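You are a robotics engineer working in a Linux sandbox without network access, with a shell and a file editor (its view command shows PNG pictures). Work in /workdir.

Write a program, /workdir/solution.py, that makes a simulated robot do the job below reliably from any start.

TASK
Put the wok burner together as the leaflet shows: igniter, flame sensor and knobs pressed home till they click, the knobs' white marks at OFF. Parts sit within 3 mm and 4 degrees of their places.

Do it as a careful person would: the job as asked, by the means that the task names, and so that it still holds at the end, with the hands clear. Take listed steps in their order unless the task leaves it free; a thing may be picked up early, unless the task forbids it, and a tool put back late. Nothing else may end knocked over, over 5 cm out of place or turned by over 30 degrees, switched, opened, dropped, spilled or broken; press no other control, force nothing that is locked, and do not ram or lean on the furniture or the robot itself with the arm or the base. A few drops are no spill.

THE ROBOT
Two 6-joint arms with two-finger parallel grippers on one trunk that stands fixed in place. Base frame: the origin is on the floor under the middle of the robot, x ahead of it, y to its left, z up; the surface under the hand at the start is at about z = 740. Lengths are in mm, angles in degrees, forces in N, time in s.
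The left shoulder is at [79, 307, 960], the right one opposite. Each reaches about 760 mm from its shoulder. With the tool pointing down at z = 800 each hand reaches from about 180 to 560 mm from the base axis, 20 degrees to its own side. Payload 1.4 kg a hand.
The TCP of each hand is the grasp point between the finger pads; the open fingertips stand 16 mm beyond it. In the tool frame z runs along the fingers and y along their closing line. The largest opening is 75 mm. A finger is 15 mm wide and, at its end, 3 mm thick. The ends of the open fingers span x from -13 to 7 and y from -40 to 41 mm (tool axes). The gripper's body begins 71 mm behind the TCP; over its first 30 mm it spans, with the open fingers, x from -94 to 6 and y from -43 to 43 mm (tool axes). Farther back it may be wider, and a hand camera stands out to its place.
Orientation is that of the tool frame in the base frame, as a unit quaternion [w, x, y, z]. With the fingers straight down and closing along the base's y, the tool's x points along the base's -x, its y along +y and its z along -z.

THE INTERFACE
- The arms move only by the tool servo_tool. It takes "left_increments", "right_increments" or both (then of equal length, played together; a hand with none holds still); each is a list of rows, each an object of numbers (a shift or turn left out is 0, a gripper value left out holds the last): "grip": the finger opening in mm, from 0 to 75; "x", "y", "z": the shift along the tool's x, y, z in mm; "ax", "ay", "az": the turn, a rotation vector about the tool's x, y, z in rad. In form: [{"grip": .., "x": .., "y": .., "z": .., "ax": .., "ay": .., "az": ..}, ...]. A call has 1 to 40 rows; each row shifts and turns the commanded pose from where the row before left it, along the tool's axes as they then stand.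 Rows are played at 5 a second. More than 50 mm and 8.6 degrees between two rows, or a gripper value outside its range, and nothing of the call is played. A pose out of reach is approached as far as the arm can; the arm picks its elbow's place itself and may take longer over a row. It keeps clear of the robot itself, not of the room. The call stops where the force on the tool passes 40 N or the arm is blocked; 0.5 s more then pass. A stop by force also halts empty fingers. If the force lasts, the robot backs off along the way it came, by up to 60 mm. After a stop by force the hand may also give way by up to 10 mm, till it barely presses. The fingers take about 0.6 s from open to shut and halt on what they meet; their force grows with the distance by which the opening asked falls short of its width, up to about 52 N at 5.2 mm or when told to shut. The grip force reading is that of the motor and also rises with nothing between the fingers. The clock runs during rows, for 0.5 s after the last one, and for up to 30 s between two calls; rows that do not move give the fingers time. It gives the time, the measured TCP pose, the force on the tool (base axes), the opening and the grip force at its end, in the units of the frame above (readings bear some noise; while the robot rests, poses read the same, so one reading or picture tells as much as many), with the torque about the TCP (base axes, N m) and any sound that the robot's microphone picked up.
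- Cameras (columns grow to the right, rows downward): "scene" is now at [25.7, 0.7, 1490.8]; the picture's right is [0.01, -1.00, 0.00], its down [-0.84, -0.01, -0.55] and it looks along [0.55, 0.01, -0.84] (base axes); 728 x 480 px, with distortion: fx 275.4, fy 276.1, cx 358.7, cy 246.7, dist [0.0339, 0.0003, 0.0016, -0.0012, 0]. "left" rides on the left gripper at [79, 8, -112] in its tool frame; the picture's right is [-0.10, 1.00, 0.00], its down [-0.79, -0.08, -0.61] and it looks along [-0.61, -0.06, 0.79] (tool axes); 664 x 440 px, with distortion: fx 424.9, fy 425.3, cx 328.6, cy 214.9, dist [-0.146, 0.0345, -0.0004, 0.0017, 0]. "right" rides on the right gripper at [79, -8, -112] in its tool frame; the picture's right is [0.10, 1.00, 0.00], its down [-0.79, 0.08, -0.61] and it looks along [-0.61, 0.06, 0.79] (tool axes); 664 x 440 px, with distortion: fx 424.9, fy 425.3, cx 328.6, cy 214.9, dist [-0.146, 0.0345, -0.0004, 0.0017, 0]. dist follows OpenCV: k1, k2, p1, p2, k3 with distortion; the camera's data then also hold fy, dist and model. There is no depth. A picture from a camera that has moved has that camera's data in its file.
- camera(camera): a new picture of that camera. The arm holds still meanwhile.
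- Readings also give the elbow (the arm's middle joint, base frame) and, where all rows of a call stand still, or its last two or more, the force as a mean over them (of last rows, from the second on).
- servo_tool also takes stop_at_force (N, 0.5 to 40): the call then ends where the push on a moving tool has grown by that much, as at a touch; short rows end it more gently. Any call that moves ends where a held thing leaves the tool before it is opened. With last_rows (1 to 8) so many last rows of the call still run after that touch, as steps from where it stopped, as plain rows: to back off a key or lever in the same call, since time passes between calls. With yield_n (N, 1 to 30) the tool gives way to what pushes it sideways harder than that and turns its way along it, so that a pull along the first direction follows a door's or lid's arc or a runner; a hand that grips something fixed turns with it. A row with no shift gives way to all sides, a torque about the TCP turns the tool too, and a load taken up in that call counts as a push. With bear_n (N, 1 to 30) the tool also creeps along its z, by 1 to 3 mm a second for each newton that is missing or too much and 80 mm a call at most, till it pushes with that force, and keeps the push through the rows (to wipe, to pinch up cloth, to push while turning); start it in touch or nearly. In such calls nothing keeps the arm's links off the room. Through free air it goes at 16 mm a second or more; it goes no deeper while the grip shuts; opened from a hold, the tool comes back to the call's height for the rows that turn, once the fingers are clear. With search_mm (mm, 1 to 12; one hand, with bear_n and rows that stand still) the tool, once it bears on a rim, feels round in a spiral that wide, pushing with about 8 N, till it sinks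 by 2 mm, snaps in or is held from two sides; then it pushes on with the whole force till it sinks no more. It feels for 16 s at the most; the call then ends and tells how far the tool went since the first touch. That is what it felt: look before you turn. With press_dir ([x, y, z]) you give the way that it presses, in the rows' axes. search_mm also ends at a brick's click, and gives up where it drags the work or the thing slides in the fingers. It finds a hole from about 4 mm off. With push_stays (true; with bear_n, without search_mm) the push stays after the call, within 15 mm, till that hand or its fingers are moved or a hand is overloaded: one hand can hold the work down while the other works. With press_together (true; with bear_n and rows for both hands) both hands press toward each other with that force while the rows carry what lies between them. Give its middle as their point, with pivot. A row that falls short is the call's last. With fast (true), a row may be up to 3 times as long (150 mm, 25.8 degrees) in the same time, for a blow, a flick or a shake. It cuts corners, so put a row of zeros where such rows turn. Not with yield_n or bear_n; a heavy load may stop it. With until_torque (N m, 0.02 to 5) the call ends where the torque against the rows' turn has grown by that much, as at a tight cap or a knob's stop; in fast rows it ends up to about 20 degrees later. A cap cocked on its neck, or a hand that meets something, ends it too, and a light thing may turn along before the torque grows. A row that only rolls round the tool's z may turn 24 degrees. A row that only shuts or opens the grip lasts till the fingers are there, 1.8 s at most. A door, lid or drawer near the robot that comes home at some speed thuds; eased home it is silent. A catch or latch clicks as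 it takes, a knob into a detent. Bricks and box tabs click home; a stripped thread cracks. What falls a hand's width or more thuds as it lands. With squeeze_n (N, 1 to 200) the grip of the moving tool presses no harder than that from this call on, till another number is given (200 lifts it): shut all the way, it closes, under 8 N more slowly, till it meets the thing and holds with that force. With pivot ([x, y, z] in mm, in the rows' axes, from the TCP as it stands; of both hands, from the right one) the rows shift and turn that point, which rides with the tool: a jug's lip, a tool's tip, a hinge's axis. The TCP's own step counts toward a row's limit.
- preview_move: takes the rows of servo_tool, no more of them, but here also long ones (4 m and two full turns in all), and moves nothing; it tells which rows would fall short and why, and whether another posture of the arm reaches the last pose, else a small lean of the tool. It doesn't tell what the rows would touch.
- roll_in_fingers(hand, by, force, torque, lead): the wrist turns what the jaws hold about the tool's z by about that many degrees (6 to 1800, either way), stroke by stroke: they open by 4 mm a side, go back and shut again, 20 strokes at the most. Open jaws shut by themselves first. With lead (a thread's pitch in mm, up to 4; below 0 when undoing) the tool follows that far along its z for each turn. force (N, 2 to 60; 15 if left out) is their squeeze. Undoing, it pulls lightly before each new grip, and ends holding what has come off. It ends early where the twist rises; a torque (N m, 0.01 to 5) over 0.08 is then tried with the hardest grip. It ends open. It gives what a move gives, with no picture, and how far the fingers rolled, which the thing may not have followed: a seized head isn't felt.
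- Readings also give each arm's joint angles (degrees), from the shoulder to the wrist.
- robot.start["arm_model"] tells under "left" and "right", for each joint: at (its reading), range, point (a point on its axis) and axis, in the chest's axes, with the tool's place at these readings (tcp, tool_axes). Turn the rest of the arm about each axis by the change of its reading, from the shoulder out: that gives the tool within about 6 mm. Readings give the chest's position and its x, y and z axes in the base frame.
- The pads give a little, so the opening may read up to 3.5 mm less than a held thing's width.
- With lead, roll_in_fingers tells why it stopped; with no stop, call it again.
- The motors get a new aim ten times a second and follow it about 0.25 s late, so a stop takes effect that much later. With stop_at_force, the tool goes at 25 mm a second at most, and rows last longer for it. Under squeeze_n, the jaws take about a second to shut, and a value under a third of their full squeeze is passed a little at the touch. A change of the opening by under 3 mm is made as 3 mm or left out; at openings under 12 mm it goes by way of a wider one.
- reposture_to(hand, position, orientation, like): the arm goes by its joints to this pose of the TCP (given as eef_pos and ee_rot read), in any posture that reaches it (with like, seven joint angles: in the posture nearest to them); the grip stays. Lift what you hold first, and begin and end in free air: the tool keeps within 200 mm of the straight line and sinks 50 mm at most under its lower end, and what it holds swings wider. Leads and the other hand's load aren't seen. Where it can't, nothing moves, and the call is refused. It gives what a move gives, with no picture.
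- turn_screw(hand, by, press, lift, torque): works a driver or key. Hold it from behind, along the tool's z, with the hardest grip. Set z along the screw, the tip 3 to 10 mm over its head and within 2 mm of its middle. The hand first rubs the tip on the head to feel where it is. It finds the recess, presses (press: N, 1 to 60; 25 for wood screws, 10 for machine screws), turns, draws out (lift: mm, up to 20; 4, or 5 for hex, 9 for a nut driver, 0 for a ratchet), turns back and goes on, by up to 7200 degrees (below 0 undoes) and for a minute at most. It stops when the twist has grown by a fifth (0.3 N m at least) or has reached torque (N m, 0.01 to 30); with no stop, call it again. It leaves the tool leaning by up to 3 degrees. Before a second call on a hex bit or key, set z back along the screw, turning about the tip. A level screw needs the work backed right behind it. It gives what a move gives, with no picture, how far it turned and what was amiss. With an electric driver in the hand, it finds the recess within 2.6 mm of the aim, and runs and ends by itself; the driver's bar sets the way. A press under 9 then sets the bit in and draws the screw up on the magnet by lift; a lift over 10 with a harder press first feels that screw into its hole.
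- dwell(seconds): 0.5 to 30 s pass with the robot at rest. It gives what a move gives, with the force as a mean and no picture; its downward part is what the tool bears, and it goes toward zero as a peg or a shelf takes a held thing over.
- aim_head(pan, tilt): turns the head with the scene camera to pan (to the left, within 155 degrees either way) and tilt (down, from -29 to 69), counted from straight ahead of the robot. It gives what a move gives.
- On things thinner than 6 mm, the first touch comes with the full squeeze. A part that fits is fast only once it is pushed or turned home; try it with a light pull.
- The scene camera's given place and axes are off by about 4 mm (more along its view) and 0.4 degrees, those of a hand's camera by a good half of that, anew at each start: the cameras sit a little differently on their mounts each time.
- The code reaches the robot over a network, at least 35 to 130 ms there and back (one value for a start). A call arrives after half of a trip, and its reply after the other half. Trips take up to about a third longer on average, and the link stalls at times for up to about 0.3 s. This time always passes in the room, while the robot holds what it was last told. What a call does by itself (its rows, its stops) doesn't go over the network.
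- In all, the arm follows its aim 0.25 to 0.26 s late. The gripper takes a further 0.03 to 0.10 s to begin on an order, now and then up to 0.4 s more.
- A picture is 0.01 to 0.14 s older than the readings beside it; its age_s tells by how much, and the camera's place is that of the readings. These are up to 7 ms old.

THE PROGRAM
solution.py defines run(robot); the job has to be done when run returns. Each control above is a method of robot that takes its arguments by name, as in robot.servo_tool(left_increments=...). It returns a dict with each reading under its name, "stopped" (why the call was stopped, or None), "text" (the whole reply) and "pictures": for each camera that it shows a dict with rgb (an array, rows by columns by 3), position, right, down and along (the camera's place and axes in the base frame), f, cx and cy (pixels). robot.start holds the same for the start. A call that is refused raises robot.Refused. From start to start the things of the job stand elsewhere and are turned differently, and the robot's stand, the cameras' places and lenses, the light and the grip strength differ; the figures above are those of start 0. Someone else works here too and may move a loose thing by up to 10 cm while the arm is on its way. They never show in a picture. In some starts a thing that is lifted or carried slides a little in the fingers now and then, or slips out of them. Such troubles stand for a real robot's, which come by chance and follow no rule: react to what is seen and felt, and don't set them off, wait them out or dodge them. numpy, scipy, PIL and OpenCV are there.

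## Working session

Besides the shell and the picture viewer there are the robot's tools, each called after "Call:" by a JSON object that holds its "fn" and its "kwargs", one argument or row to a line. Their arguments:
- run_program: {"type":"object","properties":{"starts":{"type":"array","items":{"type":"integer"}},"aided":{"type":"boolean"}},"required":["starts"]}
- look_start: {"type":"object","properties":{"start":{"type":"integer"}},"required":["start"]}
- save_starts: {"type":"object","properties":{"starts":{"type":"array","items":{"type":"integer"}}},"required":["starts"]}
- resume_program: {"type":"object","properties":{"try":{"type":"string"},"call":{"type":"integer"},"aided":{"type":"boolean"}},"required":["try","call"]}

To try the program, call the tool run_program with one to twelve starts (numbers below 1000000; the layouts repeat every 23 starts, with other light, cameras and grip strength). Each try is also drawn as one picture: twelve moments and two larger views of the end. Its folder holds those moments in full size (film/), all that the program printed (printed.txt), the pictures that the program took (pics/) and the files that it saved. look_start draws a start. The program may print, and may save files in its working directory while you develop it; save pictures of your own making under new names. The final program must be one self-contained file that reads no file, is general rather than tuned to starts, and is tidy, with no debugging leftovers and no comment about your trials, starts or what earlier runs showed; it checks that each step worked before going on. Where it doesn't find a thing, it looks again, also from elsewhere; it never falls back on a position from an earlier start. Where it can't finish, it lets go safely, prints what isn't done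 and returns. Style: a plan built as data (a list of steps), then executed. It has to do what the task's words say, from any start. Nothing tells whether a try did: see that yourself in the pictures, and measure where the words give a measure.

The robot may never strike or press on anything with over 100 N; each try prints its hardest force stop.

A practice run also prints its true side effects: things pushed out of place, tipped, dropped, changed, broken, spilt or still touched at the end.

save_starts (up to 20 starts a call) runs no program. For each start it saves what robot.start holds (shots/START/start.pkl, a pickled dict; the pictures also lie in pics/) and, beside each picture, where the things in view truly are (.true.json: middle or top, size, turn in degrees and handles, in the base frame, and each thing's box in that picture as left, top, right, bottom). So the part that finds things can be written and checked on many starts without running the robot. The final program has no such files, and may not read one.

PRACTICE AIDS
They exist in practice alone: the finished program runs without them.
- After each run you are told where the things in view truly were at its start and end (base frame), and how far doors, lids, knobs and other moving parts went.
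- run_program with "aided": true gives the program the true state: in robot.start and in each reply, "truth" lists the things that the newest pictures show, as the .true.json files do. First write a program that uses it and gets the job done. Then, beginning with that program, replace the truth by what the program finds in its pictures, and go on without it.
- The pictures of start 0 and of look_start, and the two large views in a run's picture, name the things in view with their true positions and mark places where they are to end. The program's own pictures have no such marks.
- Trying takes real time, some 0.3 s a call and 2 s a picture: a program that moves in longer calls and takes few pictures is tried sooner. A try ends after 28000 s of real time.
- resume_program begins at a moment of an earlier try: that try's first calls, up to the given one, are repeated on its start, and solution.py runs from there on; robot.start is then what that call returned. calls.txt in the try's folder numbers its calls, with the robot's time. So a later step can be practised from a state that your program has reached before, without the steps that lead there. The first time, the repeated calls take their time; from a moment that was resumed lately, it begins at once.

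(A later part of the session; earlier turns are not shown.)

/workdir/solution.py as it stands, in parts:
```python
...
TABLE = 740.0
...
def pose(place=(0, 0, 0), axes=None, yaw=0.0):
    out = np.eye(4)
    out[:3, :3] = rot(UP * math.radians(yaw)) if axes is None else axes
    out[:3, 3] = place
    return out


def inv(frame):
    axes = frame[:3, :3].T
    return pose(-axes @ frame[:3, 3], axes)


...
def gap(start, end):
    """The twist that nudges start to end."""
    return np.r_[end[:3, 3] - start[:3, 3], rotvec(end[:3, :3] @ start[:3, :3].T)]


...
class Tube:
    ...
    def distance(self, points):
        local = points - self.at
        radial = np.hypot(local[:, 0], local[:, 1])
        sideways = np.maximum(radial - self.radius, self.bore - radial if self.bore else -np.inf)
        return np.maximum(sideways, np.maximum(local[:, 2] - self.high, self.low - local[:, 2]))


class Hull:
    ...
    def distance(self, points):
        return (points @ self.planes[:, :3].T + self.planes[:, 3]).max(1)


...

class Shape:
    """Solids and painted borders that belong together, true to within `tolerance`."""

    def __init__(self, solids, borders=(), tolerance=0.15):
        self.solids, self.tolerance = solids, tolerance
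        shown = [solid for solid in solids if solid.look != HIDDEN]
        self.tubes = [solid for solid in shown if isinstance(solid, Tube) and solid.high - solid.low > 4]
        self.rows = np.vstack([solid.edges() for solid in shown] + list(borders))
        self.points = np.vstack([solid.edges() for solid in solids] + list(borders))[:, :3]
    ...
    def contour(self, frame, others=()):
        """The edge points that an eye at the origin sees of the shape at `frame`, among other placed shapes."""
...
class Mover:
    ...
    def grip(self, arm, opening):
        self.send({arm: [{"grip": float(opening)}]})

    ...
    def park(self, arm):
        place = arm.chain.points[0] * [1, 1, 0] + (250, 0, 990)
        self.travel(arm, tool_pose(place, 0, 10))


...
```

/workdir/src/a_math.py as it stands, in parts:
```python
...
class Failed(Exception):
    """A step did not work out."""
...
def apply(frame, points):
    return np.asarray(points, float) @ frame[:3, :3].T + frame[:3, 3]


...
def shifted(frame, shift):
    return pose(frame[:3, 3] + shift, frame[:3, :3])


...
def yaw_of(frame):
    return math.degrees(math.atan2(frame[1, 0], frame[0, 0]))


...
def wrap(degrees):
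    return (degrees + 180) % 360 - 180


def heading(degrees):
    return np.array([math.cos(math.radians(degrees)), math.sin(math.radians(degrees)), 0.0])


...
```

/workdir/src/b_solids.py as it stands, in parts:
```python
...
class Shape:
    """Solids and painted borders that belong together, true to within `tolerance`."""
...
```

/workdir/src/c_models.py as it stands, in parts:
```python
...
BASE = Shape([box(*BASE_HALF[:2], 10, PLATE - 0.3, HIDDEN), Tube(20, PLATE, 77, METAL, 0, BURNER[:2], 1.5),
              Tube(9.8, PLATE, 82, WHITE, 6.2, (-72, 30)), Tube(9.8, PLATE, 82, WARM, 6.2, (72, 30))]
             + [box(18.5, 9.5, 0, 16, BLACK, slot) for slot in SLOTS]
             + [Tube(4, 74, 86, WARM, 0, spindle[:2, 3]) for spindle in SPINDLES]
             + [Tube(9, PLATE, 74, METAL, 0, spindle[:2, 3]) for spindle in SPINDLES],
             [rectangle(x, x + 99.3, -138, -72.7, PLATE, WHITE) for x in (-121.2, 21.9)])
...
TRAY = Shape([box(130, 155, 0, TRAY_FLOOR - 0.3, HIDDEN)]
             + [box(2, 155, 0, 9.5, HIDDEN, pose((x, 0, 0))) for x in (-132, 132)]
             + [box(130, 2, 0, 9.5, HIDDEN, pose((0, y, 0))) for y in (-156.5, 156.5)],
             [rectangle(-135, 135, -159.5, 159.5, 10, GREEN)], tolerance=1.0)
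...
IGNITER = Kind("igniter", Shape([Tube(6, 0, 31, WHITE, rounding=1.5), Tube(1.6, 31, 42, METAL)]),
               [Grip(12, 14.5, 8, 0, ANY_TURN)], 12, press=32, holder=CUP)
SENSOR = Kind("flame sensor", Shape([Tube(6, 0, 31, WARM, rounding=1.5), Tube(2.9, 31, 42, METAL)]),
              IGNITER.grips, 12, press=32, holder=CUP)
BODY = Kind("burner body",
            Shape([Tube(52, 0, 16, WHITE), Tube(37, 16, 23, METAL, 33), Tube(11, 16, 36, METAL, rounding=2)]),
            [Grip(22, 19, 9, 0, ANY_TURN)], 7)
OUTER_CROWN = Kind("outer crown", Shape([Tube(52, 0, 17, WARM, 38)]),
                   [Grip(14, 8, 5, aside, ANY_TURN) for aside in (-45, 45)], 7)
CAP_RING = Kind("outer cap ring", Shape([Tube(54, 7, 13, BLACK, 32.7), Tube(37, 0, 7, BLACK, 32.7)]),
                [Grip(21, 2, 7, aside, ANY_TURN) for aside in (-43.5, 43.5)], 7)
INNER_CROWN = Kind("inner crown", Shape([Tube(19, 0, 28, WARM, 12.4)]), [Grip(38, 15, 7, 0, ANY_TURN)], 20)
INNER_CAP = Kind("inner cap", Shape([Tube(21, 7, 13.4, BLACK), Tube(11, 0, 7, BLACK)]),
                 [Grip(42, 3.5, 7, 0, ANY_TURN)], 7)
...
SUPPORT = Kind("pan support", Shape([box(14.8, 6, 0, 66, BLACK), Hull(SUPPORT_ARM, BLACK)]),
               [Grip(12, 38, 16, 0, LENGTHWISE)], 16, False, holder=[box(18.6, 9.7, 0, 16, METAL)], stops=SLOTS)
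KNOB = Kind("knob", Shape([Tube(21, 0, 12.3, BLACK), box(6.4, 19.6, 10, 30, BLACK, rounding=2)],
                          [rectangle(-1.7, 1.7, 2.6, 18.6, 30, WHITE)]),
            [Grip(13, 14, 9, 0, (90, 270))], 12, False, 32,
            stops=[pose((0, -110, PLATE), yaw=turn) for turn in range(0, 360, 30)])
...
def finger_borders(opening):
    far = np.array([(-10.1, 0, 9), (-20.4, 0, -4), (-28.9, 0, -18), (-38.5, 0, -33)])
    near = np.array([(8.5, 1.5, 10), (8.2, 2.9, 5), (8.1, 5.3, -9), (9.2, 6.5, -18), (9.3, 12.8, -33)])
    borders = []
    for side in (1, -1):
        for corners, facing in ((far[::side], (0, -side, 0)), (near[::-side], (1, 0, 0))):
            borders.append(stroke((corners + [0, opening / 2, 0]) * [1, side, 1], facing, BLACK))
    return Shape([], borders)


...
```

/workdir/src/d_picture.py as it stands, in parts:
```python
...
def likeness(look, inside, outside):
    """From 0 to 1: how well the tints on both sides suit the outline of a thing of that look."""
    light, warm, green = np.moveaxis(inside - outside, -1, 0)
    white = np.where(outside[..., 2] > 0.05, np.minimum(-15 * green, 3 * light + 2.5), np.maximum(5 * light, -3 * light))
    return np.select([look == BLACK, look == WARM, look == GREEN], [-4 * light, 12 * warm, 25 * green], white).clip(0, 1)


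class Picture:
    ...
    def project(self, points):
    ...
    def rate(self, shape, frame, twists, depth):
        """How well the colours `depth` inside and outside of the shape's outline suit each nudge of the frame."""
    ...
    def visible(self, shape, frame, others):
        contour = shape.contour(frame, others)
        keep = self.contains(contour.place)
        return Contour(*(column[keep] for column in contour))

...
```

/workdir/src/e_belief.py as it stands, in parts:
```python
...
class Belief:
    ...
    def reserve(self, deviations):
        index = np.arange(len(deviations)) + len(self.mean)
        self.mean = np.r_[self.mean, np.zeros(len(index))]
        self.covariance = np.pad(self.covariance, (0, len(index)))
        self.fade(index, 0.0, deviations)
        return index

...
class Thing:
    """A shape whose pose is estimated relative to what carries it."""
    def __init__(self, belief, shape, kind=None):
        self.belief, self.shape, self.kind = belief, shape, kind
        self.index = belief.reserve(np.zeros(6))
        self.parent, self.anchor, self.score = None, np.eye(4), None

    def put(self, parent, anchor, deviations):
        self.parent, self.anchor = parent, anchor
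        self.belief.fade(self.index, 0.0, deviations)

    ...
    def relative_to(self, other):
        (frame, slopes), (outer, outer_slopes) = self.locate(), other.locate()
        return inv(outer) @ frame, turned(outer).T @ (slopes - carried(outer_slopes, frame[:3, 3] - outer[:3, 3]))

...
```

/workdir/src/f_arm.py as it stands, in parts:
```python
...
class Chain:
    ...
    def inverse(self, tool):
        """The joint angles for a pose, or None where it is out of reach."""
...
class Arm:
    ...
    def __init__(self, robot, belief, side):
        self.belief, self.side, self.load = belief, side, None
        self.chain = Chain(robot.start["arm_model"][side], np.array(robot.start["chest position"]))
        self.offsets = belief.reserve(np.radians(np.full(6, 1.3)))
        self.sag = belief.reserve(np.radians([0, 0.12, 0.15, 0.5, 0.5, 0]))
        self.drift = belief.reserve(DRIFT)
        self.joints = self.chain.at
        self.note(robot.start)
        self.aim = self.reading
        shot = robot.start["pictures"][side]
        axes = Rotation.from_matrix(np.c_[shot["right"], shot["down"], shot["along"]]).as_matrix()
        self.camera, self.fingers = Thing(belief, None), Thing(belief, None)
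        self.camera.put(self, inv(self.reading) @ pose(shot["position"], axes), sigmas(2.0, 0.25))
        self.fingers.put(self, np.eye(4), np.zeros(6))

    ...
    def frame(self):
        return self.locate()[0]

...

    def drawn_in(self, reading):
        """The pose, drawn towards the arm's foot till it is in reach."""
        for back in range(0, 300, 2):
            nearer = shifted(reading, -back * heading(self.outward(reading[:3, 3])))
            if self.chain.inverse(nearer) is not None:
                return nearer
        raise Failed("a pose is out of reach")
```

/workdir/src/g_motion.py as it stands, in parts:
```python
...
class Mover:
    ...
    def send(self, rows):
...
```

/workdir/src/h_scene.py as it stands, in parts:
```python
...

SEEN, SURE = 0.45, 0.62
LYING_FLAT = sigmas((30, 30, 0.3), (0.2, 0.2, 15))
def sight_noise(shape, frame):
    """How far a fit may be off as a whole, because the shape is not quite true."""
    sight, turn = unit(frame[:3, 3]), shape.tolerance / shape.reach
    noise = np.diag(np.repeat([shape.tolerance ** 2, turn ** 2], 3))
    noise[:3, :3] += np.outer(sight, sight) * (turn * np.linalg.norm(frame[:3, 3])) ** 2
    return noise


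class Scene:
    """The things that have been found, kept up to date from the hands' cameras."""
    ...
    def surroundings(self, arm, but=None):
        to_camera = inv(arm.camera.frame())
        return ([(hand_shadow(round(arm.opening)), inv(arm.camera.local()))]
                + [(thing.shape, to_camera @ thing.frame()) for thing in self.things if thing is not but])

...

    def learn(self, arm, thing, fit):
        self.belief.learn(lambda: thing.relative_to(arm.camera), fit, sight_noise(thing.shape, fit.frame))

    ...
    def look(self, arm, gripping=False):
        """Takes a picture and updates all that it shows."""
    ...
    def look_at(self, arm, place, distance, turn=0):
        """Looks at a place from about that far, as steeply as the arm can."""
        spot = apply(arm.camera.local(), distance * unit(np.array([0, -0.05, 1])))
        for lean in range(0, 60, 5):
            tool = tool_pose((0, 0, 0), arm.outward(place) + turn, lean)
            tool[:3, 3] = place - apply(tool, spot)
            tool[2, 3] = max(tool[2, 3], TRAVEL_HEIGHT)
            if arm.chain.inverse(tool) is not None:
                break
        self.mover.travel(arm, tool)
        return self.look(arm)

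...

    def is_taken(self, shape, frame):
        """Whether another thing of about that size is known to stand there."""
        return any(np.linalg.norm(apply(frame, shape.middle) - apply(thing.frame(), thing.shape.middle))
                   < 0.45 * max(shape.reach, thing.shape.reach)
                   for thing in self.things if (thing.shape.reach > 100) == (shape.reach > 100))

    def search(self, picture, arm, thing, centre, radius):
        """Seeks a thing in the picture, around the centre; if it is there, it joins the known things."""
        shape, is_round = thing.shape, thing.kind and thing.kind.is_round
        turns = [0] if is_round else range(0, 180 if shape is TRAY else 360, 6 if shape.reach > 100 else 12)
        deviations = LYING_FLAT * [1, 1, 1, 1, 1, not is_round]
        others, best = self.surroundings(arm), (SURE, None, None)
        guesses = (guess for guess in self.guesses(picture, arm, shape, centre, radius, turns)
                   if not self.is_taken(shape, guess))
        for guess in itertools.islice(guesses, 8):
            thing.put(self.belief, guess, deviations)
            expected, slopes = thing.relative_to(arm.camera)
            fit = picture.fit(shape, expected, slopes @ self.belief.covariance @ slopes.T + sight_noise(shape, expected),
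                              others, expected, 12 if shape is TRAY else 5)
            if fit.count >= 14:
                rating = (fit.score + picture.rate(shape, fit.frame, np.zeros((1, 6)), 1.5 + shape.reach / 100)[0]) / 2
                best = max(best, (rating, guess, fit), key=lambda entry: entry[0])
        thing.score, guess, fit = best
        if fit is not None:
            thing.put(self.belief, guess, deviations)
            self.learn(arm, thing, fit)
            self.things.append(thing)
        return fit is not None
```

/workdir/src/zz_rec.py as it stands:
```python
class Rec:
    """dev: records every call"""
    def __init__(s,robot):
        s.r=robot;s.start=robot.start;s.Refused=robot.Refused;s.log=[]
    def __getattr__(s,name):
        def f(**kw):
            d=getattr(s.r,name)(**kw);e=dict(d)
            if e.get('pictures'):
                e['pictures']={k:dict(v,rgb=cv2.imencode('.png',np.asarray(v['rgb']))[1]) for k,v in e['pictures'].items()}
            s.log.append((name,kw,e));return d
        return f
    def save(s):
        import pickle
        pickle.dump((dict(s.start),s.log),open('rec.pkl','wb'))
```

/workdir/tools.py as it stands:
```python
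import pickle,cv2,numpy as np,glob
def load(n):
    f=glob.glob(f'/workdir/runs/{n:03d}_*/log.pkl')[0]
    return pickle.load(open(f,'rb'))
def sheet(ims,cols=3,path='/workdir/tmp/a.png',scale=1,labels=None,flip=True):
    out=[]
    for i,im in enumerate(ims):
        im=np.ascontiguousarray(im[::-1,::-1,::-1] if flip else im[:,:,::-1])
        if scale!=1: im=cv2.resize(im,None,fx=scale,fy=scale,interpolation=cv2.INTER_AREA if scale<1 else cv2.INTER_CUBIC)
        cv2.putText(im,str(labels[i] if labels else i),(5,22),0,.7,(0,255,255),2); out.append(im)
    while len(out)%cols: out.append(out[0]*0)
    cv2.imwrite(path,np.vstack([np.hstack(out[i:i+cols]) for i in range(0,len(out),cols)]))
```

Call:
{"fn": "run_program", "kwargs": {
  "starts": [0,2,4,20,22,41],
  "aided": true
}}

```text
start 0: the program ran to its end; ended at 37 s after 18 calls; force stops 0; side effects: none; picture: runs/012_start0/film.png
truly, at the start (base frame, mm): wok burner base middle [607.0, -52.0, 783.0], turned -99.0 degrees; burner body middle [580.0, 212.0, 762.0], turned -89.0 degrees; outer crown middle [420.0, 209.0, 752.0], turned -89.0 degrees; outer cap ring middle [497.0, 333.0, 750.0], turned -89.0 degrees; inner crown middle [607.0, 347.0, 758.0], turned -89.0 degrees; inner cap middle [382.0, 343.0, 751.0], turned -89.0 degrees; pan support middle [449.0, -300.0, 777.0], turned -91.0 degrees; pan support middle [448.0, -419.0, 777.0], turned -91.0 degrees; pan support middle [524.0, -300.0, 777.0], turned -91.0 degrees; pan support middle [523.0, -420.0, 777.0], turned -91.0 degrees; igniter pin middle [379.0, -296.0, 765.0], turned -91.0 degrees; flame sensor middle [378.0, -396.0, 765.0], turned -91.0 degrees; gas knob middle [787.0, -281.0, 755.0], turned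 121.0 degrees; burner parts tray middle [483.0, -357.0, 750.0], turned -91.0 degrees; burner parts tray middle [494.0, 265.0, 745.0], turned -89.0 degrees
truly, at the end (base frame, mm): wok burner base middle [607.0, -52.0, 783.0], turned -99.0 degrees; burner body middle [580.0, 212.0, 762.0], turned -89.0 degrees; outer crown middle [420.0, 209.0, 752.0], turned -89.0 degrees; outer cap ring middle [497.0, 333.0, 750.0], turned -89.0 degrees; inner crown middle [607.0, 347.0, 758.0], turned -89.0 degrees; inner cap middle [382.0, 343.0, 751.0], turned -89.0 degrees; pan support middle [449.0, -300.0, 777.0], turned -91.0 degrees; pan support middle [448.0, -419.0, 777.0], turned -91.0 degrees; pan support middle [524.0, -300.0, 777.0], turned -91.0 degrees; pan support middle [523.0, -420.0, 777.0], turned -91.0 degrees; igniter pin middle [379.0, -296.0, 765.0], turned -91.0 degrees; flame sensor middle [378.0, -396.0, 765.0], turned -91.0 degrees; gas knob middle [787.0, -281.0, 755.0], turned 121.0 degrees; gas knob middle [599.0, -445.0, 759.0], turned 145.0 degrees; burner parts tray middle [483.0, -357.0, 750.0], turned -91.0 degrees; burner parts tray middle [494.0, 265.0, 745.0], turned -89.0 degrees

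start 2: the program ran to its end; ended at 37 s after 18 calls; force stops 0; side effects: none; picture: runs/012_start2/film.png
truly, at the start (base frame, mm): wok burner base middle [612.0, -5.0, 783.0], turned -97.0 degrees; burner body middle [579.0, 262.0, 762.0], turned -89.0 degrees; outer crown middle [419.0, 261.0, 752.0], turned -89.0 degrees; outer cap ring middle [498.0, 385.0, 750.0], turned -89.0 degrees; inner crown middle [608.0, 398.0, 758.0], turned -89.0 degrees; inner cap middle [383.0, 396.0, 751.0], turned -89.0 degrees; pan support middle [460.0, -248.0, 777.0], turned -90.0 degrees; pan support middle [460.0, -368.0, 777.0], turned -90.0 degrees; pan support middle [535.0, -248.0, 777.0], turned -90.0 degrees; pan support middle [535.0, -368.0, 777.0], turned -90.0 degrees; igniter pin middle [390.0, -245.0, 765.0], turned -90.0 degrees; flame sensor middle [390.0, -345.0, 765.0], turned -90.0 degrees; gas knob middle [693.0, -283.0, 755.0], turned -151.0 degrees; gas knob middle [630.0, -385.0, 759.0], turned -167.0 degrees; burner parts tray middle [494.0, 317.0, 745.0], turned -89.0 degrees; burner parts tray middle [495.0, -305.0, 750.0], turned -90.0 degrees
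truly, at the end (base frame, mm): wok burner base middle [612.0, -5.0, 783.0], turned -97.0 degrees; burner body middle [579.0, 262.0, 762.0], turned -89.0 degrees; outer crown middle [419.0, 261.0, 752.0], turned -89.0 degrees; outer cap ring middle [498.0, 385.0, 750.0], turned -89.0 degrees; inner crown middle [608.0, 398.0, 758.0], turned -89.0 degrees; inner cap middle [383.0, 396.0, 751.0], turned -89.0 degrees; pan support middle [460.0, -248.0, 777.0], turned -90.0 degrees; pan support middle [460.0, -368.0, 777.0], turned -90.0 degrees; pan support middle [535.0, -248.0, 777.0], turned -90.0 degrees; pan support middle [535.0, -368.0, 777.0], turned -90.0 degrees; igniter pin middle [390.0, -245.0, 765.0], turned -90.0 degrees; flame sensor middle [390.0, -345.0, 765.0], turned -90.0 degrees; gas knob middle [693.0, -283.0, 755.0], turned -151.0 degrees; gas knob middle [630.0, -385.0, 759.0], turned -167.0 degrees; burner parts tray middle [495.0, -305.0, 750.0], turned -90.0 degrees; burner parts tray middle [494.0, 317.0, 745.0], turned -89.0 degrees

start 4: the program ran to its end; ended at 38 s after 18 calls; force stops 0; side effects: none; picture: runs/012_start4/film.png
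truly, at the start (base frame, mm): wok burner base middle [625.0, 51.0, 783.0], turned 177.0 degrees; burner body middle [580.0, 300.0, 762.0], turned -90.0 degrees; outer crown middle [420.0, 300.0, 752.0], turned -90.0 degrees; outer cap ring middle [500.0, 423.0, 750.0], turned -90.0 degrees; inner crown middle [610.0, 435.0, 758.0], turned -90.0 degrees; inner cap middle [385.0, 435.0, 751.0], turned -90.0 degrees; pan support middle [460.0, -198.0, 777.0], turned -90.0 degrees; pan support middle [460.0, -318.0, 777.0], turned -90.0 degrees; pan support middle [535.0, -198.0, 777.0], turned -90.0 degrees; pan support middle [535.0, -318.0, 777.0], turned -90.0 degrees; igniter pin middle [390.0, -195.0, 765.0], turned -90.0 degrees; flame sensor middle [390.0, -295.0, 765.0], turned -90.0 degrees; gas knob middle [622.0, -210.0, 759.0], turned 42.0 degrees; gas knob middle [731.0, -224.0, 755.0], turned 60.0 degrees; burner parts tray middle [495.0, 355.0, 745.0], turned -90.0 degrees; burner parts tray middle [495.0, -255.0, 750.0], turned -90.0 degrees
truly, at the end (base frame, mm): wok burner base middle [625.0, 51.0, 783.0], turned 177.0 degrees; burner body middle [580.0, 300.0, 762.0], turned -90.0 degrees; outer crown middle [420.0, 300.0, 752.0], turned -90.0 degrees; outer cap ring middle [500.0, 423.0, 750.0], turned -90.0 degrees; inner cap middle [385.0, 435.0, 751.0], turned -90.0 degrees; pan support middle [460.0, -198.0, 777.0], turned -90.0 degrees; pan support middle [460.0, -318.0, 777.0], turned -90.0 degrees; pan support middle [535.0, -198.0, 777.0], turned -90.0 degrees; pan support middle [535.0, -318.0, 777.0], turned -90.0 degrees; igniter pin middle [390.0, -195.0, 765.0], turned -90.0 degrees; flame sensor middle [390.0, -295.0, 765.0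], turned -90.0 degrees; gas knob middle [622.0, -210.0, 759.0], turned 42.0 degrees; gas knob middle [731.0, -224.0, 755.0], turned 60.0 degrees; burner parts tray middle [495.0, -255.0, 750.0], turned -90.0 degrees; burner parts tray middle [495.0, 355.0, 745.0], turned -90.0 degrees

start 20: the program crashed; ended at 0 s after 0 calls; force stops 0; side effects: none; picture: runs/012_start20/film.png
truly, at the start (base frame, mm): wok burner base middle [606.0, 150.0, 783.0], turned -93.0 degrees; burner body middle [572.0, 395.0, 762.0], turned -90.0 degrees; outer crown middle [412.0, 395.0, 752.0], turned -90.0 degrees; outer cap ring middle [493.0, 518.0, 750.0], turned -90.0 degrees; inner crown middle [603.0, 530.0, 758.0], turned -90.0 degrees; inner cap middle [378.0, 530.0, 751.0], turned -90.0 degrees; pan support middle [460.0, -98.0, 777.0], turned -90.0 degrees; pan support middle [460.0, -218.0, 777.0], turned -90.0 degrees; pan support middle [535.0, -98.0, 777.0], turned -90.0 degrees; pan support middle [535.0, -218.0, 777.0], turned -90.0 degrees; igniter pin middle [390.0, -95.0, 765.0], turned -90.0 degrees; flame sensor middle [390.0, -195.0, 765.0], turned -90.0 degrees; gas knob middle [627.0, -132.0, 759.0], turned -12.0 degrees; gas knob middle [754.0, -211.0, 755.0], turned 7.0 degrees; burner parts tray middle [495.0, -155.0, 750.0], turned -90.0 degrees; burner parts tray middle [487.0, 450.0, 745.0], turned -90.0 degrees
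truly, at the end (base frame, mm): wok burner base middle [606.0, 150.0, 783.0], turned -93.0 degrees; burner body middle [572.0, 395.0, 762.0], turned -90.0 degrees; outer crown middle [412.0, 395.0, 752.0], turned -90.0 degrees; outer cap ring middle [493.0, 518.0, 750.0], turned -90.0 degrees; inner crown middle [603.0, 530.0, 758.0], turned -90.0 degrees; inner cap middle [378.0, 530.0, 751.0], turned -90.0 degrees; pan support middle [460.0, -98.0, 777.0], turned -90.0 degrees; pan support middle [460.0, -218.0, 777.0], turned -90.0 degrees; pan support middle [535.0, -98.0, 777.0], turned -90.0 degrees; pan support middle [535.0, -218.0, 777.0], turned -90.0 degrees; igniter pin middle [390.0, -95.0, 765.0], turned -90.0 degrees; flame sensor middle [390.0, -195.0, 765.0], turned -90.0 degrees; gas knob middle [627.0, -132.0, 759.0], turned -12.0 degrees; gas knob middle [754.0, -211.0, 755.0], turned 7.0 degrees; burner parts tray middle [495.0, -155.0, 750.0], turned -90.0 degrees; burner parts tray middle [487.0, 450.0, 745.0], turned -90.0 degrees
Traceback (most recent call last):
  File "solution.py", line 980, in run
    scene.look_at(arm,np.array([470,sg*300.,TABLE]),480)
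    ~~~~~~~~~~~~~^^^^^^^^^^^^^^^^^^^^^^^^^^^^^^^^^^^^^^^
  File "solution.py", line 909, in look_at
    self.mover.travel(arm, tool)
    ~~~~~~~~~~~~~~~~~^^^^^^^^^^^
  File "solution.py", line 798, in travel
    ends = raised(arm.aim), raised(goal)
           ~~~~~~^^^^^^^^^
  File "solution.py", line 788, in raised
    return arm.drawn_in(shifted(aim, max(TRAVEL_HEIGHT - apply(aim, points)[:, 2].min(), 0) * UP))
           ~~~~~~~~~~~~^^^^^^^^^^^^^^^^^^^^^^^^^^^^^^^^^^^^^^^^^^^^^^^^^^^^^^^^^^^^^^^^^^^^^^^^^^^
  File "solution.py", line 711, in drawn_in
    raise Failed("a pose is out of reach")
<run_path>.Failed: a pose is out of reach

start 22: the program ran to its end; ended at 37 s after 18 calls; force stops 0; side effects: none; picture: runs/012_start22/film.png
truly, at the start (base frame, mm): wok burner base middle [658.0, 53.0, 783.0], turned 5.0 degrees; burner body middle [593.0, 302.0, 762.0], turned -90.0 degrees; outer crown middle [433.0, 301.0, 752.0], turned -90.0 degrees; outer cap ring middle [512.0, 425.0, 750.0], turned -90.0 degrees; inner crown middle [622.0, 438.0, 758.0], turned -90.0 degrees; inner cap middle [397.0, 436.0, 751.0], turned -90.0 degrees; pan support middle [460.0, -198.0, 777.0], turned -90.0 degrees; pan support middle [460.0, -318.0, 777.0], turned -90.0 degrees; pan support middle [535.0, -198.0, 777.0], turned -90.0 degrees; pan support middle [535.0, -318.0, 777.0], turned -90.0 degrees; igniter pin middle [390.0, -195.0, 765.0], turned -90.0 degrees; flame sensor middle [390.0, -295.0, 765.0], turned -90.0 degrees; gas knob middle [624.0, -154.0, 759.0], turned 19.0 degrees; gas knob middle [608.0, -241.0, 759.0], turned -40.0 degrees; burner parts tray middle [495.0, -255.0, 750.0], turned -90.0 degrees; burner parts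 tray middle [508.0, 357.0, 745.0], turned -90.0 degrees
truly, at the end (base frame, mm): wok burner base middle [658.0, 53.0, 783.0], turned 5.0 degrees; burner body middle [593.0, 302.0, 762.0], turned -90.0 degrees; outer crown middle [433.0, 301.0, 752.0], turned -90.0 degrees; outer cap ring middle [512.0, 425.0, 750.0], turned -90.0 degrees; inner cap middle [397.0, 436.0, 751.0], turned -90.0 degrees; pan support middle [460.0, -198.0, 777.0], turned -90.0 degrees; pan support middle [460.0, -318.0, 777.0], turned -90.0 degrees; pan support middle [535.0, -198.0, 777.0], turned -90.0 degrees; pan support middle [535.0, -318.0, 777.0], turned -90.0 degrees; igniter pin middle [390.0, -195.0, 765.0], turned -90.0 degrees; flame sensor middle [390.0, -295.0, 765.0], turned -90.0 degrees; gas knob middle [624.0, -154.0, 759.0], turned 19.0 degrees; gas knob middle [608.0, -241.0, 759.0], turned -40.0 degrees; burner parts tray middle [495.0, -255.0, 750.0], turned -90.0 degrees; burner parts tray middle [508.0, 357.0, 745.0], turned -90.0 degrees

start 41: the program ran to its end; ended at 37 s after 18 calls; force stops 0; side effects: none; picture: runs/012_start41/film.png
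truly, at the start (base frame, mm): wok burner base middle [597.0, 97.0, 783.0], turned -92.0 degrees; burner body middle [597.0, 352.0, 762.0], turned -86.0 degrees; outer crown middle [437.0, 341.0, 752.0], turned -86.0 degrees; outer cap ring middle [509.0, 469.0, 750.0], turned -86.0 degrees; inner crown middle [618.0, 488.0, 758.0], turned -86.0 degrees; inner cap middle [393.0, 473.0, 751.0], turned -86.0 degrees; pan support middle [454.0, -143.0, 777.0], turned -88.0 degrees; pan support middle [458.0, -263.0, 777.0], turned -88.0 degrees; pan support middle [529.0, -141.0, 777.0], turned -88.0 degrees; pan support middle [533.0, -261.0, 777.0], turned -88.0 degrees; igniter pin middle [384.0, -143.0, 765.0], turned -88.0 degrees; flame sensor middle [387.0, -243.0, 765.0], turned -88.0 degrees; gas knob middle [729.0, -122.0, 755.0], turned 44.0 degrees; gas knob middle [610.0, -275.0, 759.0], turned 67.0 degrees; burner parts tray middle [508.0, 401.0, 745.0], turned -86.0 degrees; burner parts tray middle [491.0, -199.0, 750.0], turned -88.0 degrees
truly, at the end (base frame, mm): wok burner base middle [597.0, 97.0, 783.0], turned -92.0 degrees; burner body middle [597.0, 352.0, 762.0], turned -86.0 degrees; outer crown middle [437.0, 341.0, 752.0], turned -86.0 degrees; outer cap ring middle [509.0, 469.0, 750.0], turned -86.0 degrees; inner cap middle [393.0, 473.0, 751.0], turned -86.0 degrees; pan support middle [454.0, -143.0, 777.0], turned -88.0 degrees; pan support middle [458.0, -263.0, 777.0], turned -88.0 degrees; pan support middle [529.0, -141.0, 777.0], turned -88.0 degrees; pan support middle [533.0, -261.0, 777.0], turned -88.0 degrees; igniter pin middle [384.0, -143.0, 765.0], turned -88.0 degrees; flame sensor middle [387.0, -243.0, 765.0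], turned -88.0 degrees; gas knob middle [729.0, -122.0, 755.0], turned 44.0 degrees; gas knob middle [610.0, -275.0, 759.0], turned 67.0 degrees; burner parts tray middle [491.0, -199.0, 750.0], turned -88.0 degrees; burner parts tray middle [508.0, 401.0, 745.0], turned -86.0 degrees
```

```bash
cd /workdir && python - <<'E'
s=open('/workdir/src/f_arm.py').read()
i=s.index('    def drawn_in');s=s[:i]+'''    def in_reach(self, reading):
        """The pose, moved towards or away from the arm's foot till it is in reach."""
        outward = heading(self.outward(reading[:3, 3]))
        for way in sorted(range(-300, 300, 2), key=abs):
            moved = shifted(reading, way * outward)
            if self.chain.inverse(moved) is not None:
                return moved
        raise Failed("a pose is out of reach")


'''
open('/workdir/src/f_arm.py','w').write(s)
E
sed -i 's/drawn_in/in_reach/g' src/g_motion.py
cat > off.py <<'E'
# offline helpers
import pickle,glob,time,sys,os
for f in sorted(glob.glob('/workdir/src/[a-y]_*.py')): exec(compile(open(f).read(),f,'exec'))
from tools import sheet
np.set_printoptions(suppress=True,linewidth=200,precision=2)
def rec(run,start=None):
    f=glob.glob(f'/workdir/runs/{run:03d}_start{"*" if start is None else start}/rec.pkl')[0]
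    return pickle.load(open(f,'rb'))
def unpack(e):
    e=dict(e)
    if e.get('pictures'): e['pictures']={k:dict(v,rgb=cv2.imdecode(v['rgb'],1)) for k,v in e['pictures'].items()}
    return e
class Replay:
    def __init__(s,run,start=None): s.start,s.log=rec(run,start)[:2];s.i=0;s.truth={}
    def __getattr__(s,name):
        def f(**kw):
            n,k,e=s.log[s.i];s.i+=1
            assert n==name,(n,name,s.i)
            for t in e.get('truth') or []: s.truth[(t['name'],tuple(t['centre']))]=t
            s.last=unpack(e);return s.last
        return f
def overlay(scene,arm,pic,scale=1.5):
    im=cv2.resize((255*(pic.rgb/255.)**.7).astype(np.uint8),None,fx=scale,fy=scale,interpolation=cv2.INTER_CUBIC);txt=[]
    for t in scene.things:
        fr=t.relative_to(arm.camera)[0];c=pic.visible(t.shape,fr,scene.surroundings(arm,t))
        if not len(c.place): continue
        P=pic.project(c.place)
        for p,o in zip(P,c.is_outline):
            u,v=((p+.5)*scale-.5).round().astype(int); im[v:v+2,u:u+2]=(255,0,0) if o else (0,200,255)
        txt.append((P.mean(0)*scale,'-' if t.score is None else '%.2f'%t.score))
    im=np.ascontiguousarray(im[::-1,::-1])
    for p,t in txt: cv2.putText(im,t,(int(im.shape[1]-p[0]),int(im.shape[0]-p[1])),0,.5,(255,255,0),1)
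    return im
def stored(kind):
    return Shape(kind.shape.solids+list(kind.holder)) if kind.holder else kind.shape
E
cat > t5.py <<'E'
from off import *
ims=[]
for st in map(int,sys.argv[1:]):
    r=Replay(12,st);sc=Scene(r);print('START',st)
    for arm,sg,kinds in zip(sc.mover.arms,(1,-1),([BODY,OUTER_CROWN,CAP_RING,INNER_CROWN,INNER_CAP],[SUPPORT]*4+[IGNITER,SENSOR,KNOB,KNOB])):
        todo=[Thing(sc.belief,stored(k),k) for k in kinds];tray=Thing(sc.belief,TRAY)
        for v in range(4):
            sc.mover.send({arm:[]});t0=time.time();pic=sc.look(arm);t1=time.time()
            if tray not in sc.trays and sc.search(pic,arm,tray,np.array([480,sg*320.,0]),240): sc.trays.append(tray)
            t2=time.time()
            if tray in sc.trays and v in(1,2):
                for t in list(todo):
                    if sc.search(pic,arm,t,tray.frame()[:3,3]*[1,1,0],340 if t.kind is KNOB else 180): todo.remove(t)
            if v==3 and not sc.base:
                b=Thing(sc.belief,BASE)
                if sc.search(pic,arm,b,np.array([600,50.,0]),200): sc.base=b
            print(' ',arm.side,v,'%.1f %.1f %.1f s'%(t1-t0,t2-t1,time.time()-t2),'f%.2f'%arm.fingers.score,' '.join('-' if t.score is None else '%.2f'%t.score for t in sc.things))
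            ims.append(overlay(sc,arm,pic,1))
        sc.mover.send({arm:[]})
    T=list(r.truth.values());o=[]
    for t in sc.things:
        f=t.frame();c=apply(f,(-22.5,0,0) if t.kind is SUPPORT else (0,0,0));g=min(T,key=lambda g:np.linalg.norm(g['centre'][:2]-c[:2]))
        o.append('%s/%s %s %.0f'%(t.kind.name if t.kind else '',g['name'][:9],(c[:2]-g['centre'][:2]).round(0),wrap(yaw_of(f)-g['yaw']) if not(t.kind and t.kind.is_round) else 0))
    print('  ',len(o),'; '.join(o))
sheet(ims[:8],3,flip=False,scale=.9)
E
python t5.py 0 2
```

```text
START 0
  left 0 0.1 1.1 0.0 s f0.91 0.84
  left 1 0.0 0.0 0.9 s f0.87 0.93 0.82 0.99 0.98
  left 2 0.1 0.0 0.3 s f0.98 0.94 0.71 0.97 0.82 0.98
  left 3 0.1 0.0 2.5 s f0.94 0.94 - - - 0.93 0.88
  right 0 0.3 1.1 0.0 s f0.83 - - - - - 0.30 0.89
  right 1 0.1 0.0 23.7 s f0.84 - - 0.93 - - 0.83 0.96 0.98 0.97 0.93 0.80 0.93 0.76 0.67
  right 2 0.4 0.0 0.1 s f0.81 - - - - - 0.76 0.75 0.39 0.23 0.58 0.82 - - 0.15 0.88
  right 3 0.2 0.0 0.0 s f0.93 0.77 0.70 0.97 0.95 - 0.88 - - - - - - - - -
   15 /burner pa [-12.   5.] -180; burner body/outer cap [-11.   7.] 0; outer crown/outer cro [-11.   2.] 0; inner cap/inner cap [-13.   3.] 0; inner crown/inner cro [-10.   7.] 0; /wok burne [-7.  4.] 1; /burner pa [-5.  4.] -179; pan support/pan suppo [-5.  7.] 1; pan support/pan suppo [-4.  5.] 1; pan support/pan suppo [-4.  8.] 1; pan support/pan suppo [-3.  6.] 1; igniter/igniter p [-6.  5.] 0; knob/gas knob [-2.  6.] 3; knob/pan suppo [ 20. -23.] 91; flame sensor/flame sen [-2. -0.] 0
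START 2
  left 0 0.0 1.0 0.0 s f0.94 0.74
  left 1 0.0 0.0 0.9 s f0.97 0.94 0.75 0.97 0.93 0.98
  left 2 0.1 0.0 0.2 s f0.98 0.96 0.62 0.91 0.87 - 0.98
  left 3 0.1 0.0 2.3 s f0.92 0.94 0.83 - - - - 0.93
  right 0 0.3 1.1 0.0 s f0.95 - - - - - - 0.71 0.81
  right 1 0.1 0.0 26.1 s f0.75 - - - - - - - 0.96 0.98 0.97 0.72 0.63 0.94 0.91 0.81
  right 2 0.2 0.0 9.2 s f0.95 - - - - - - 0.91 0.95 0.97 0.84 0.97 - 0.85 0.80 0.06
  right 3 0.2 0.0 0.0 s f0.92 0.63 0.78 0.95 0.95 - 0.90 0.83 0.86 - - - - - - -
   15 /burner pa [-4. -2.] 179; burner body/burner bo [-3. -1.] 0; outer crown/outer cro [-3. -1.] 0; outer cap ring/outer cap [-2. -1.] 0; inner cap/inner cap [-2. -0.] 0; inner crown/inner cro [-2. -1.] 0; /wok burne [-4. -2.] -1; /burner pa [-5. -2.] -180; pan support/pan suppo [-5. -2.] -0; pan support/pan suppo [-5. -2.] -0; pan support/pan suppo [-5. -2.] -0; pan support/pan suppo [ -6. -32.] 87; igniter/igniter p [-5. -2.] 0; flame sensor/flame sen [-5. -2.] 0; knob/pan suppo [ 18. -23.] -80
```

View /workdir/tmp/a.png

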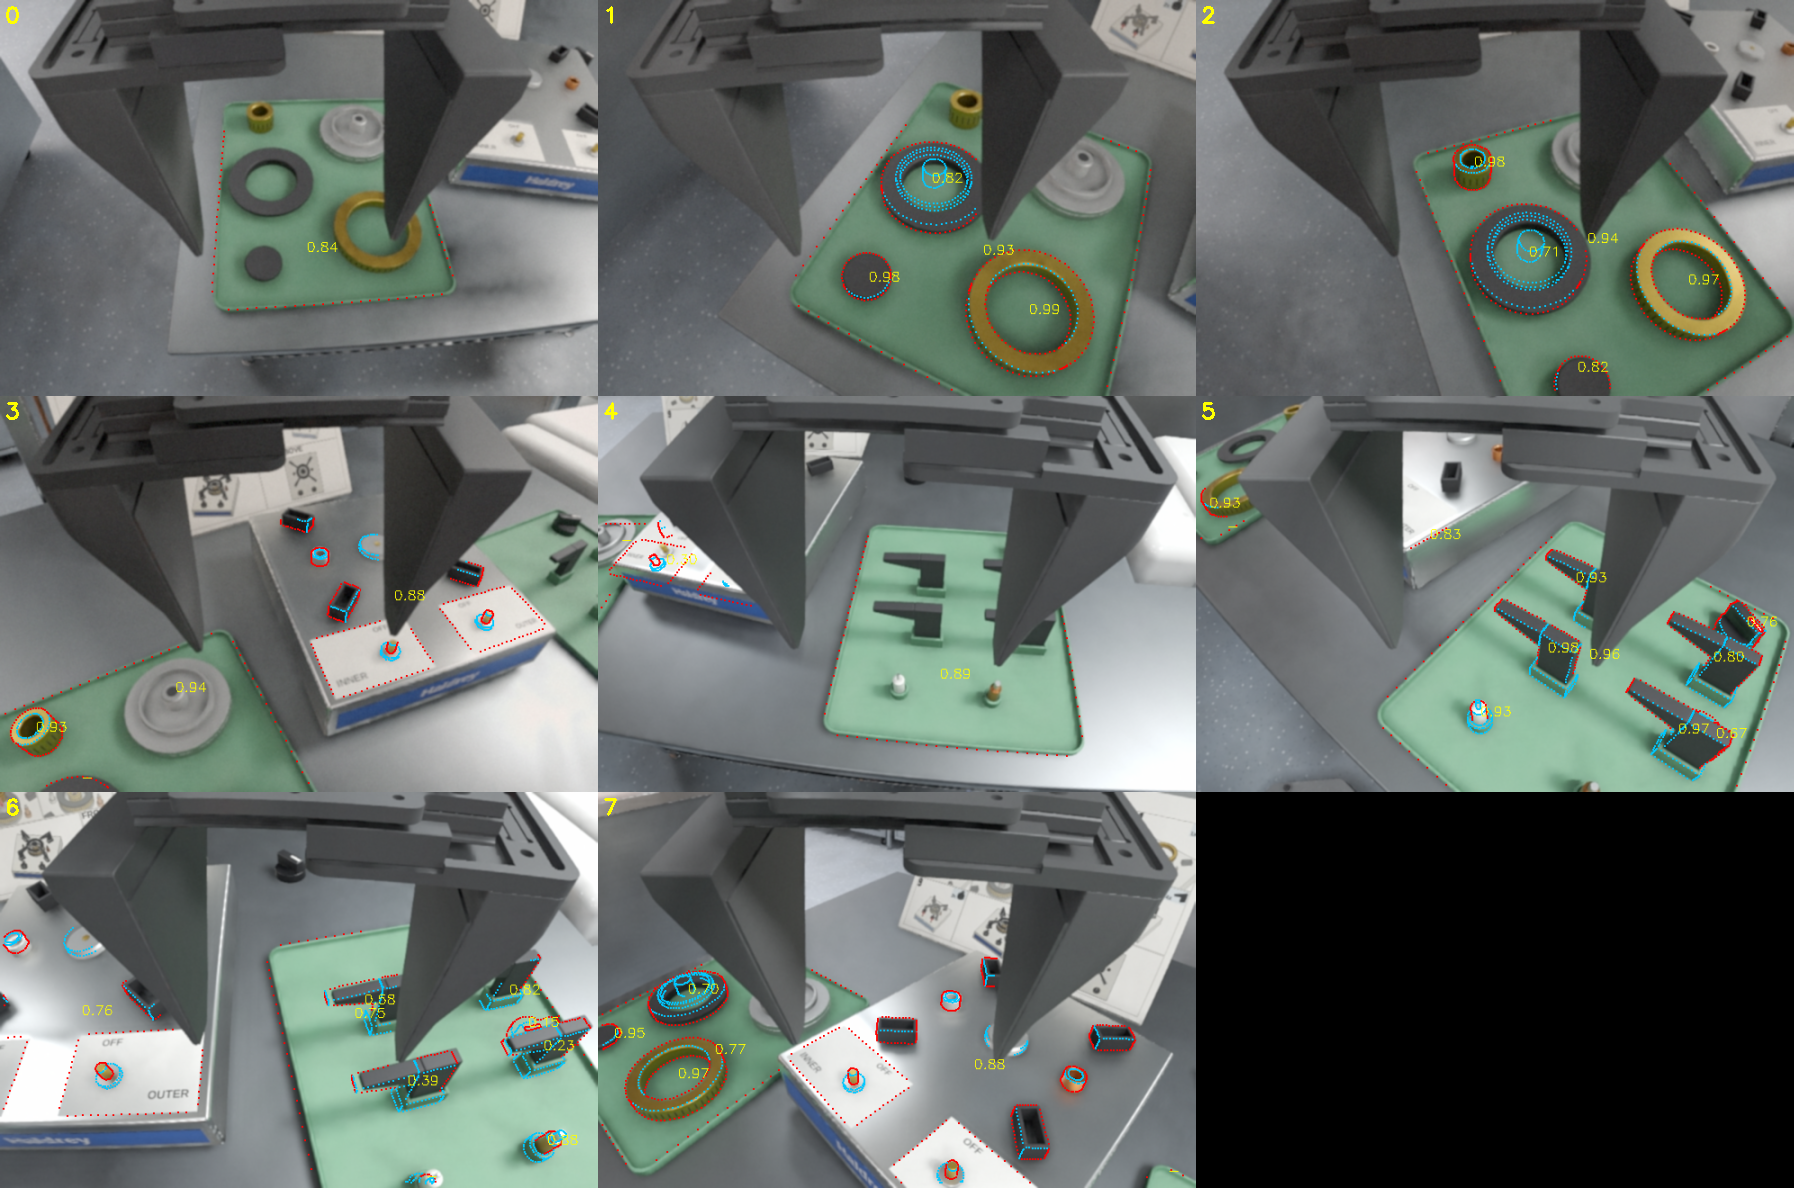

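```bash
cd /workdir && python - <<'E'
s=open('/workdir/src/h_scene.py').read()
i=s.index('    def is_taken');s=s[:i]+'''    def is_taken(self, shape, frame):
        """Whether the shape would stand inside a known thing."""
        points = apply(frame, shape.points)
        return any(thing.shape.distance(apply(inv(thing.frame()), points)) < -2.5 or (
            shape is thing.shape and np.linalg.norm(gap(frame, thing.frame())[:3]) < 0.6 * shape.reach)
            for thing in self.things if thing.shape is not TRAY or shape is TRAY)

    def weigh(self, picture, arm, thing, guess):
        """Fits a thing from a guess; gives how convincing that is, and the fit."""
        shape = thing.shape
        thing.put(self.belief, guess, LYING_FLAT * [1, 1, 1, 1, 1, not thing.is_round])
        expected, slopes = thing.relative_to(arm.camera)
        covariance = slopes @ self.belief.covariance @ slopes.T + sight_noise(shape, expected)
        fit = picture.fit(shape, expected, covariance, self.surroundings(arm), expected, 12 if shape is TRAY else 5)
        if fit.count < 0.55 * shape.contour(fit.frame).is_outline.sum():
            return 0.0, fit
        return (fit.score + picture.rate(shape, fit.frame, np.zeros((1, 6)), 1.5 + shape.reach / 100)[0]) / 2, fit

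    def search(self, picture, arm, things, centre, radius):
        """Seeks things in the picture, around the centre; those that are there join the known things, best first."""
        options = []
        for shape, thing in {thing.shape: thing for thing in things}.items():
            turns = [0] if thing.is_round else range(0, 180 if shape is TRAY else 360, 6 if shape.reach > 100 else 12)
            guesses = (guess for guess in self.guesses(picture, arm, shape, centre, radius, turns)
                       if not self.is_taken(shape, guess))
            guesses = list(itertools.islice(guesses, 2 + 4 * sum(other.shape is shape for other in things)))
            if thing.kind is KNOB:
                guesses += [guess @ pose(yaw=180) for guess in guesses]
            options += [(self.weigh(picture, arm, thing, guess)[0], shape, guess) for guess in guesses]
        for rating, shape, guess in sorted(options, key=lambda option: -option[0]):
            thing = next((thing for thing in things if thing.shape is shape and thing not in self.things), None)
            if thing and rating > SEEN and not self.is_taken(shape, guess):
                thing.score, fit = self.weigh(picture, arm, thing, guess)
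                if thing.score > SURE:
                    self.learn(arm, thing, fit)
                    self.things.append(thing)


'''
s=s.replace('SEEN, SURE = 0.45, 0.62','SEEN, SURE = 0.5, 0.75')
s=s.replace("    def learn(self, arm, thing, fit):\n","    def learn(self, arm, thing, fit):\n")
open('/workdir/src/h_scene.py','w').write(s)
s=open('/workdir/src/e_belief.py').read()
s=s.replace('''        self.index = belief.reserve(np.zeros(6))
''','''        self.is_round = bool(kind and kind.is_round)
        self.index = belief.reserve(np.zeros(6))
''')
open('/workdir/src/e_belief.py','w').write(s)
s=open('/workdir/src/d_picture.py').read()
s=s.replace('3 * light + 2.5','4 * light + 2')
open('/workdir/src/d_picture.py','w').write(s)
s=open('/workdir/src/c_models.py').read()
s=s.replace('''        for corners, facing in ((far[::side], (0, -side, 0)), (near[::-side], (1, 0, 0))):
''','''        for corners, facing in [(near[::-side], (1, 0, 0))] + [(far[::side], (0, -side, 0))] * (opening > 25):
''')
s=s.replace('''class Shape''','class Shape')
open('/workdir/src/c_models.py','w').write(s)
E
cat > dev_survey.py <<'E'
def run(robot):
    robot=Rec(robot);scene=Scene(robot)
    L,R=scene.mover.arms
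    for arm,sg in ((L,1),(R,-1)):
        scene.mover.grip(arm,0)
        scene.look_at(arm,np.array([500,sg*300.+50,TABLE]),500)
        scene.look_at(arm,np.array([500,sg*300.,TABLE])+[0,50,0],370,20)
        scene.look_at(arm,np.array([600,sg*300.,TABLE])+[0,50,0],370,-20)
        scene.look_at(arm,np.array([620,50.,TABLE+70]),400)
        scene.mover.park(arm)
    robot.save()
E
sed -i 's/unit(np.array(\[0, -0.05, 1\]))/unit(np.array([0, -0.1, 1]))/' src/h_scene.py
cat src/[a-h]_*.py src/zz_rec.py dev_survey.py > solution.py
```

```text
(no output)
```

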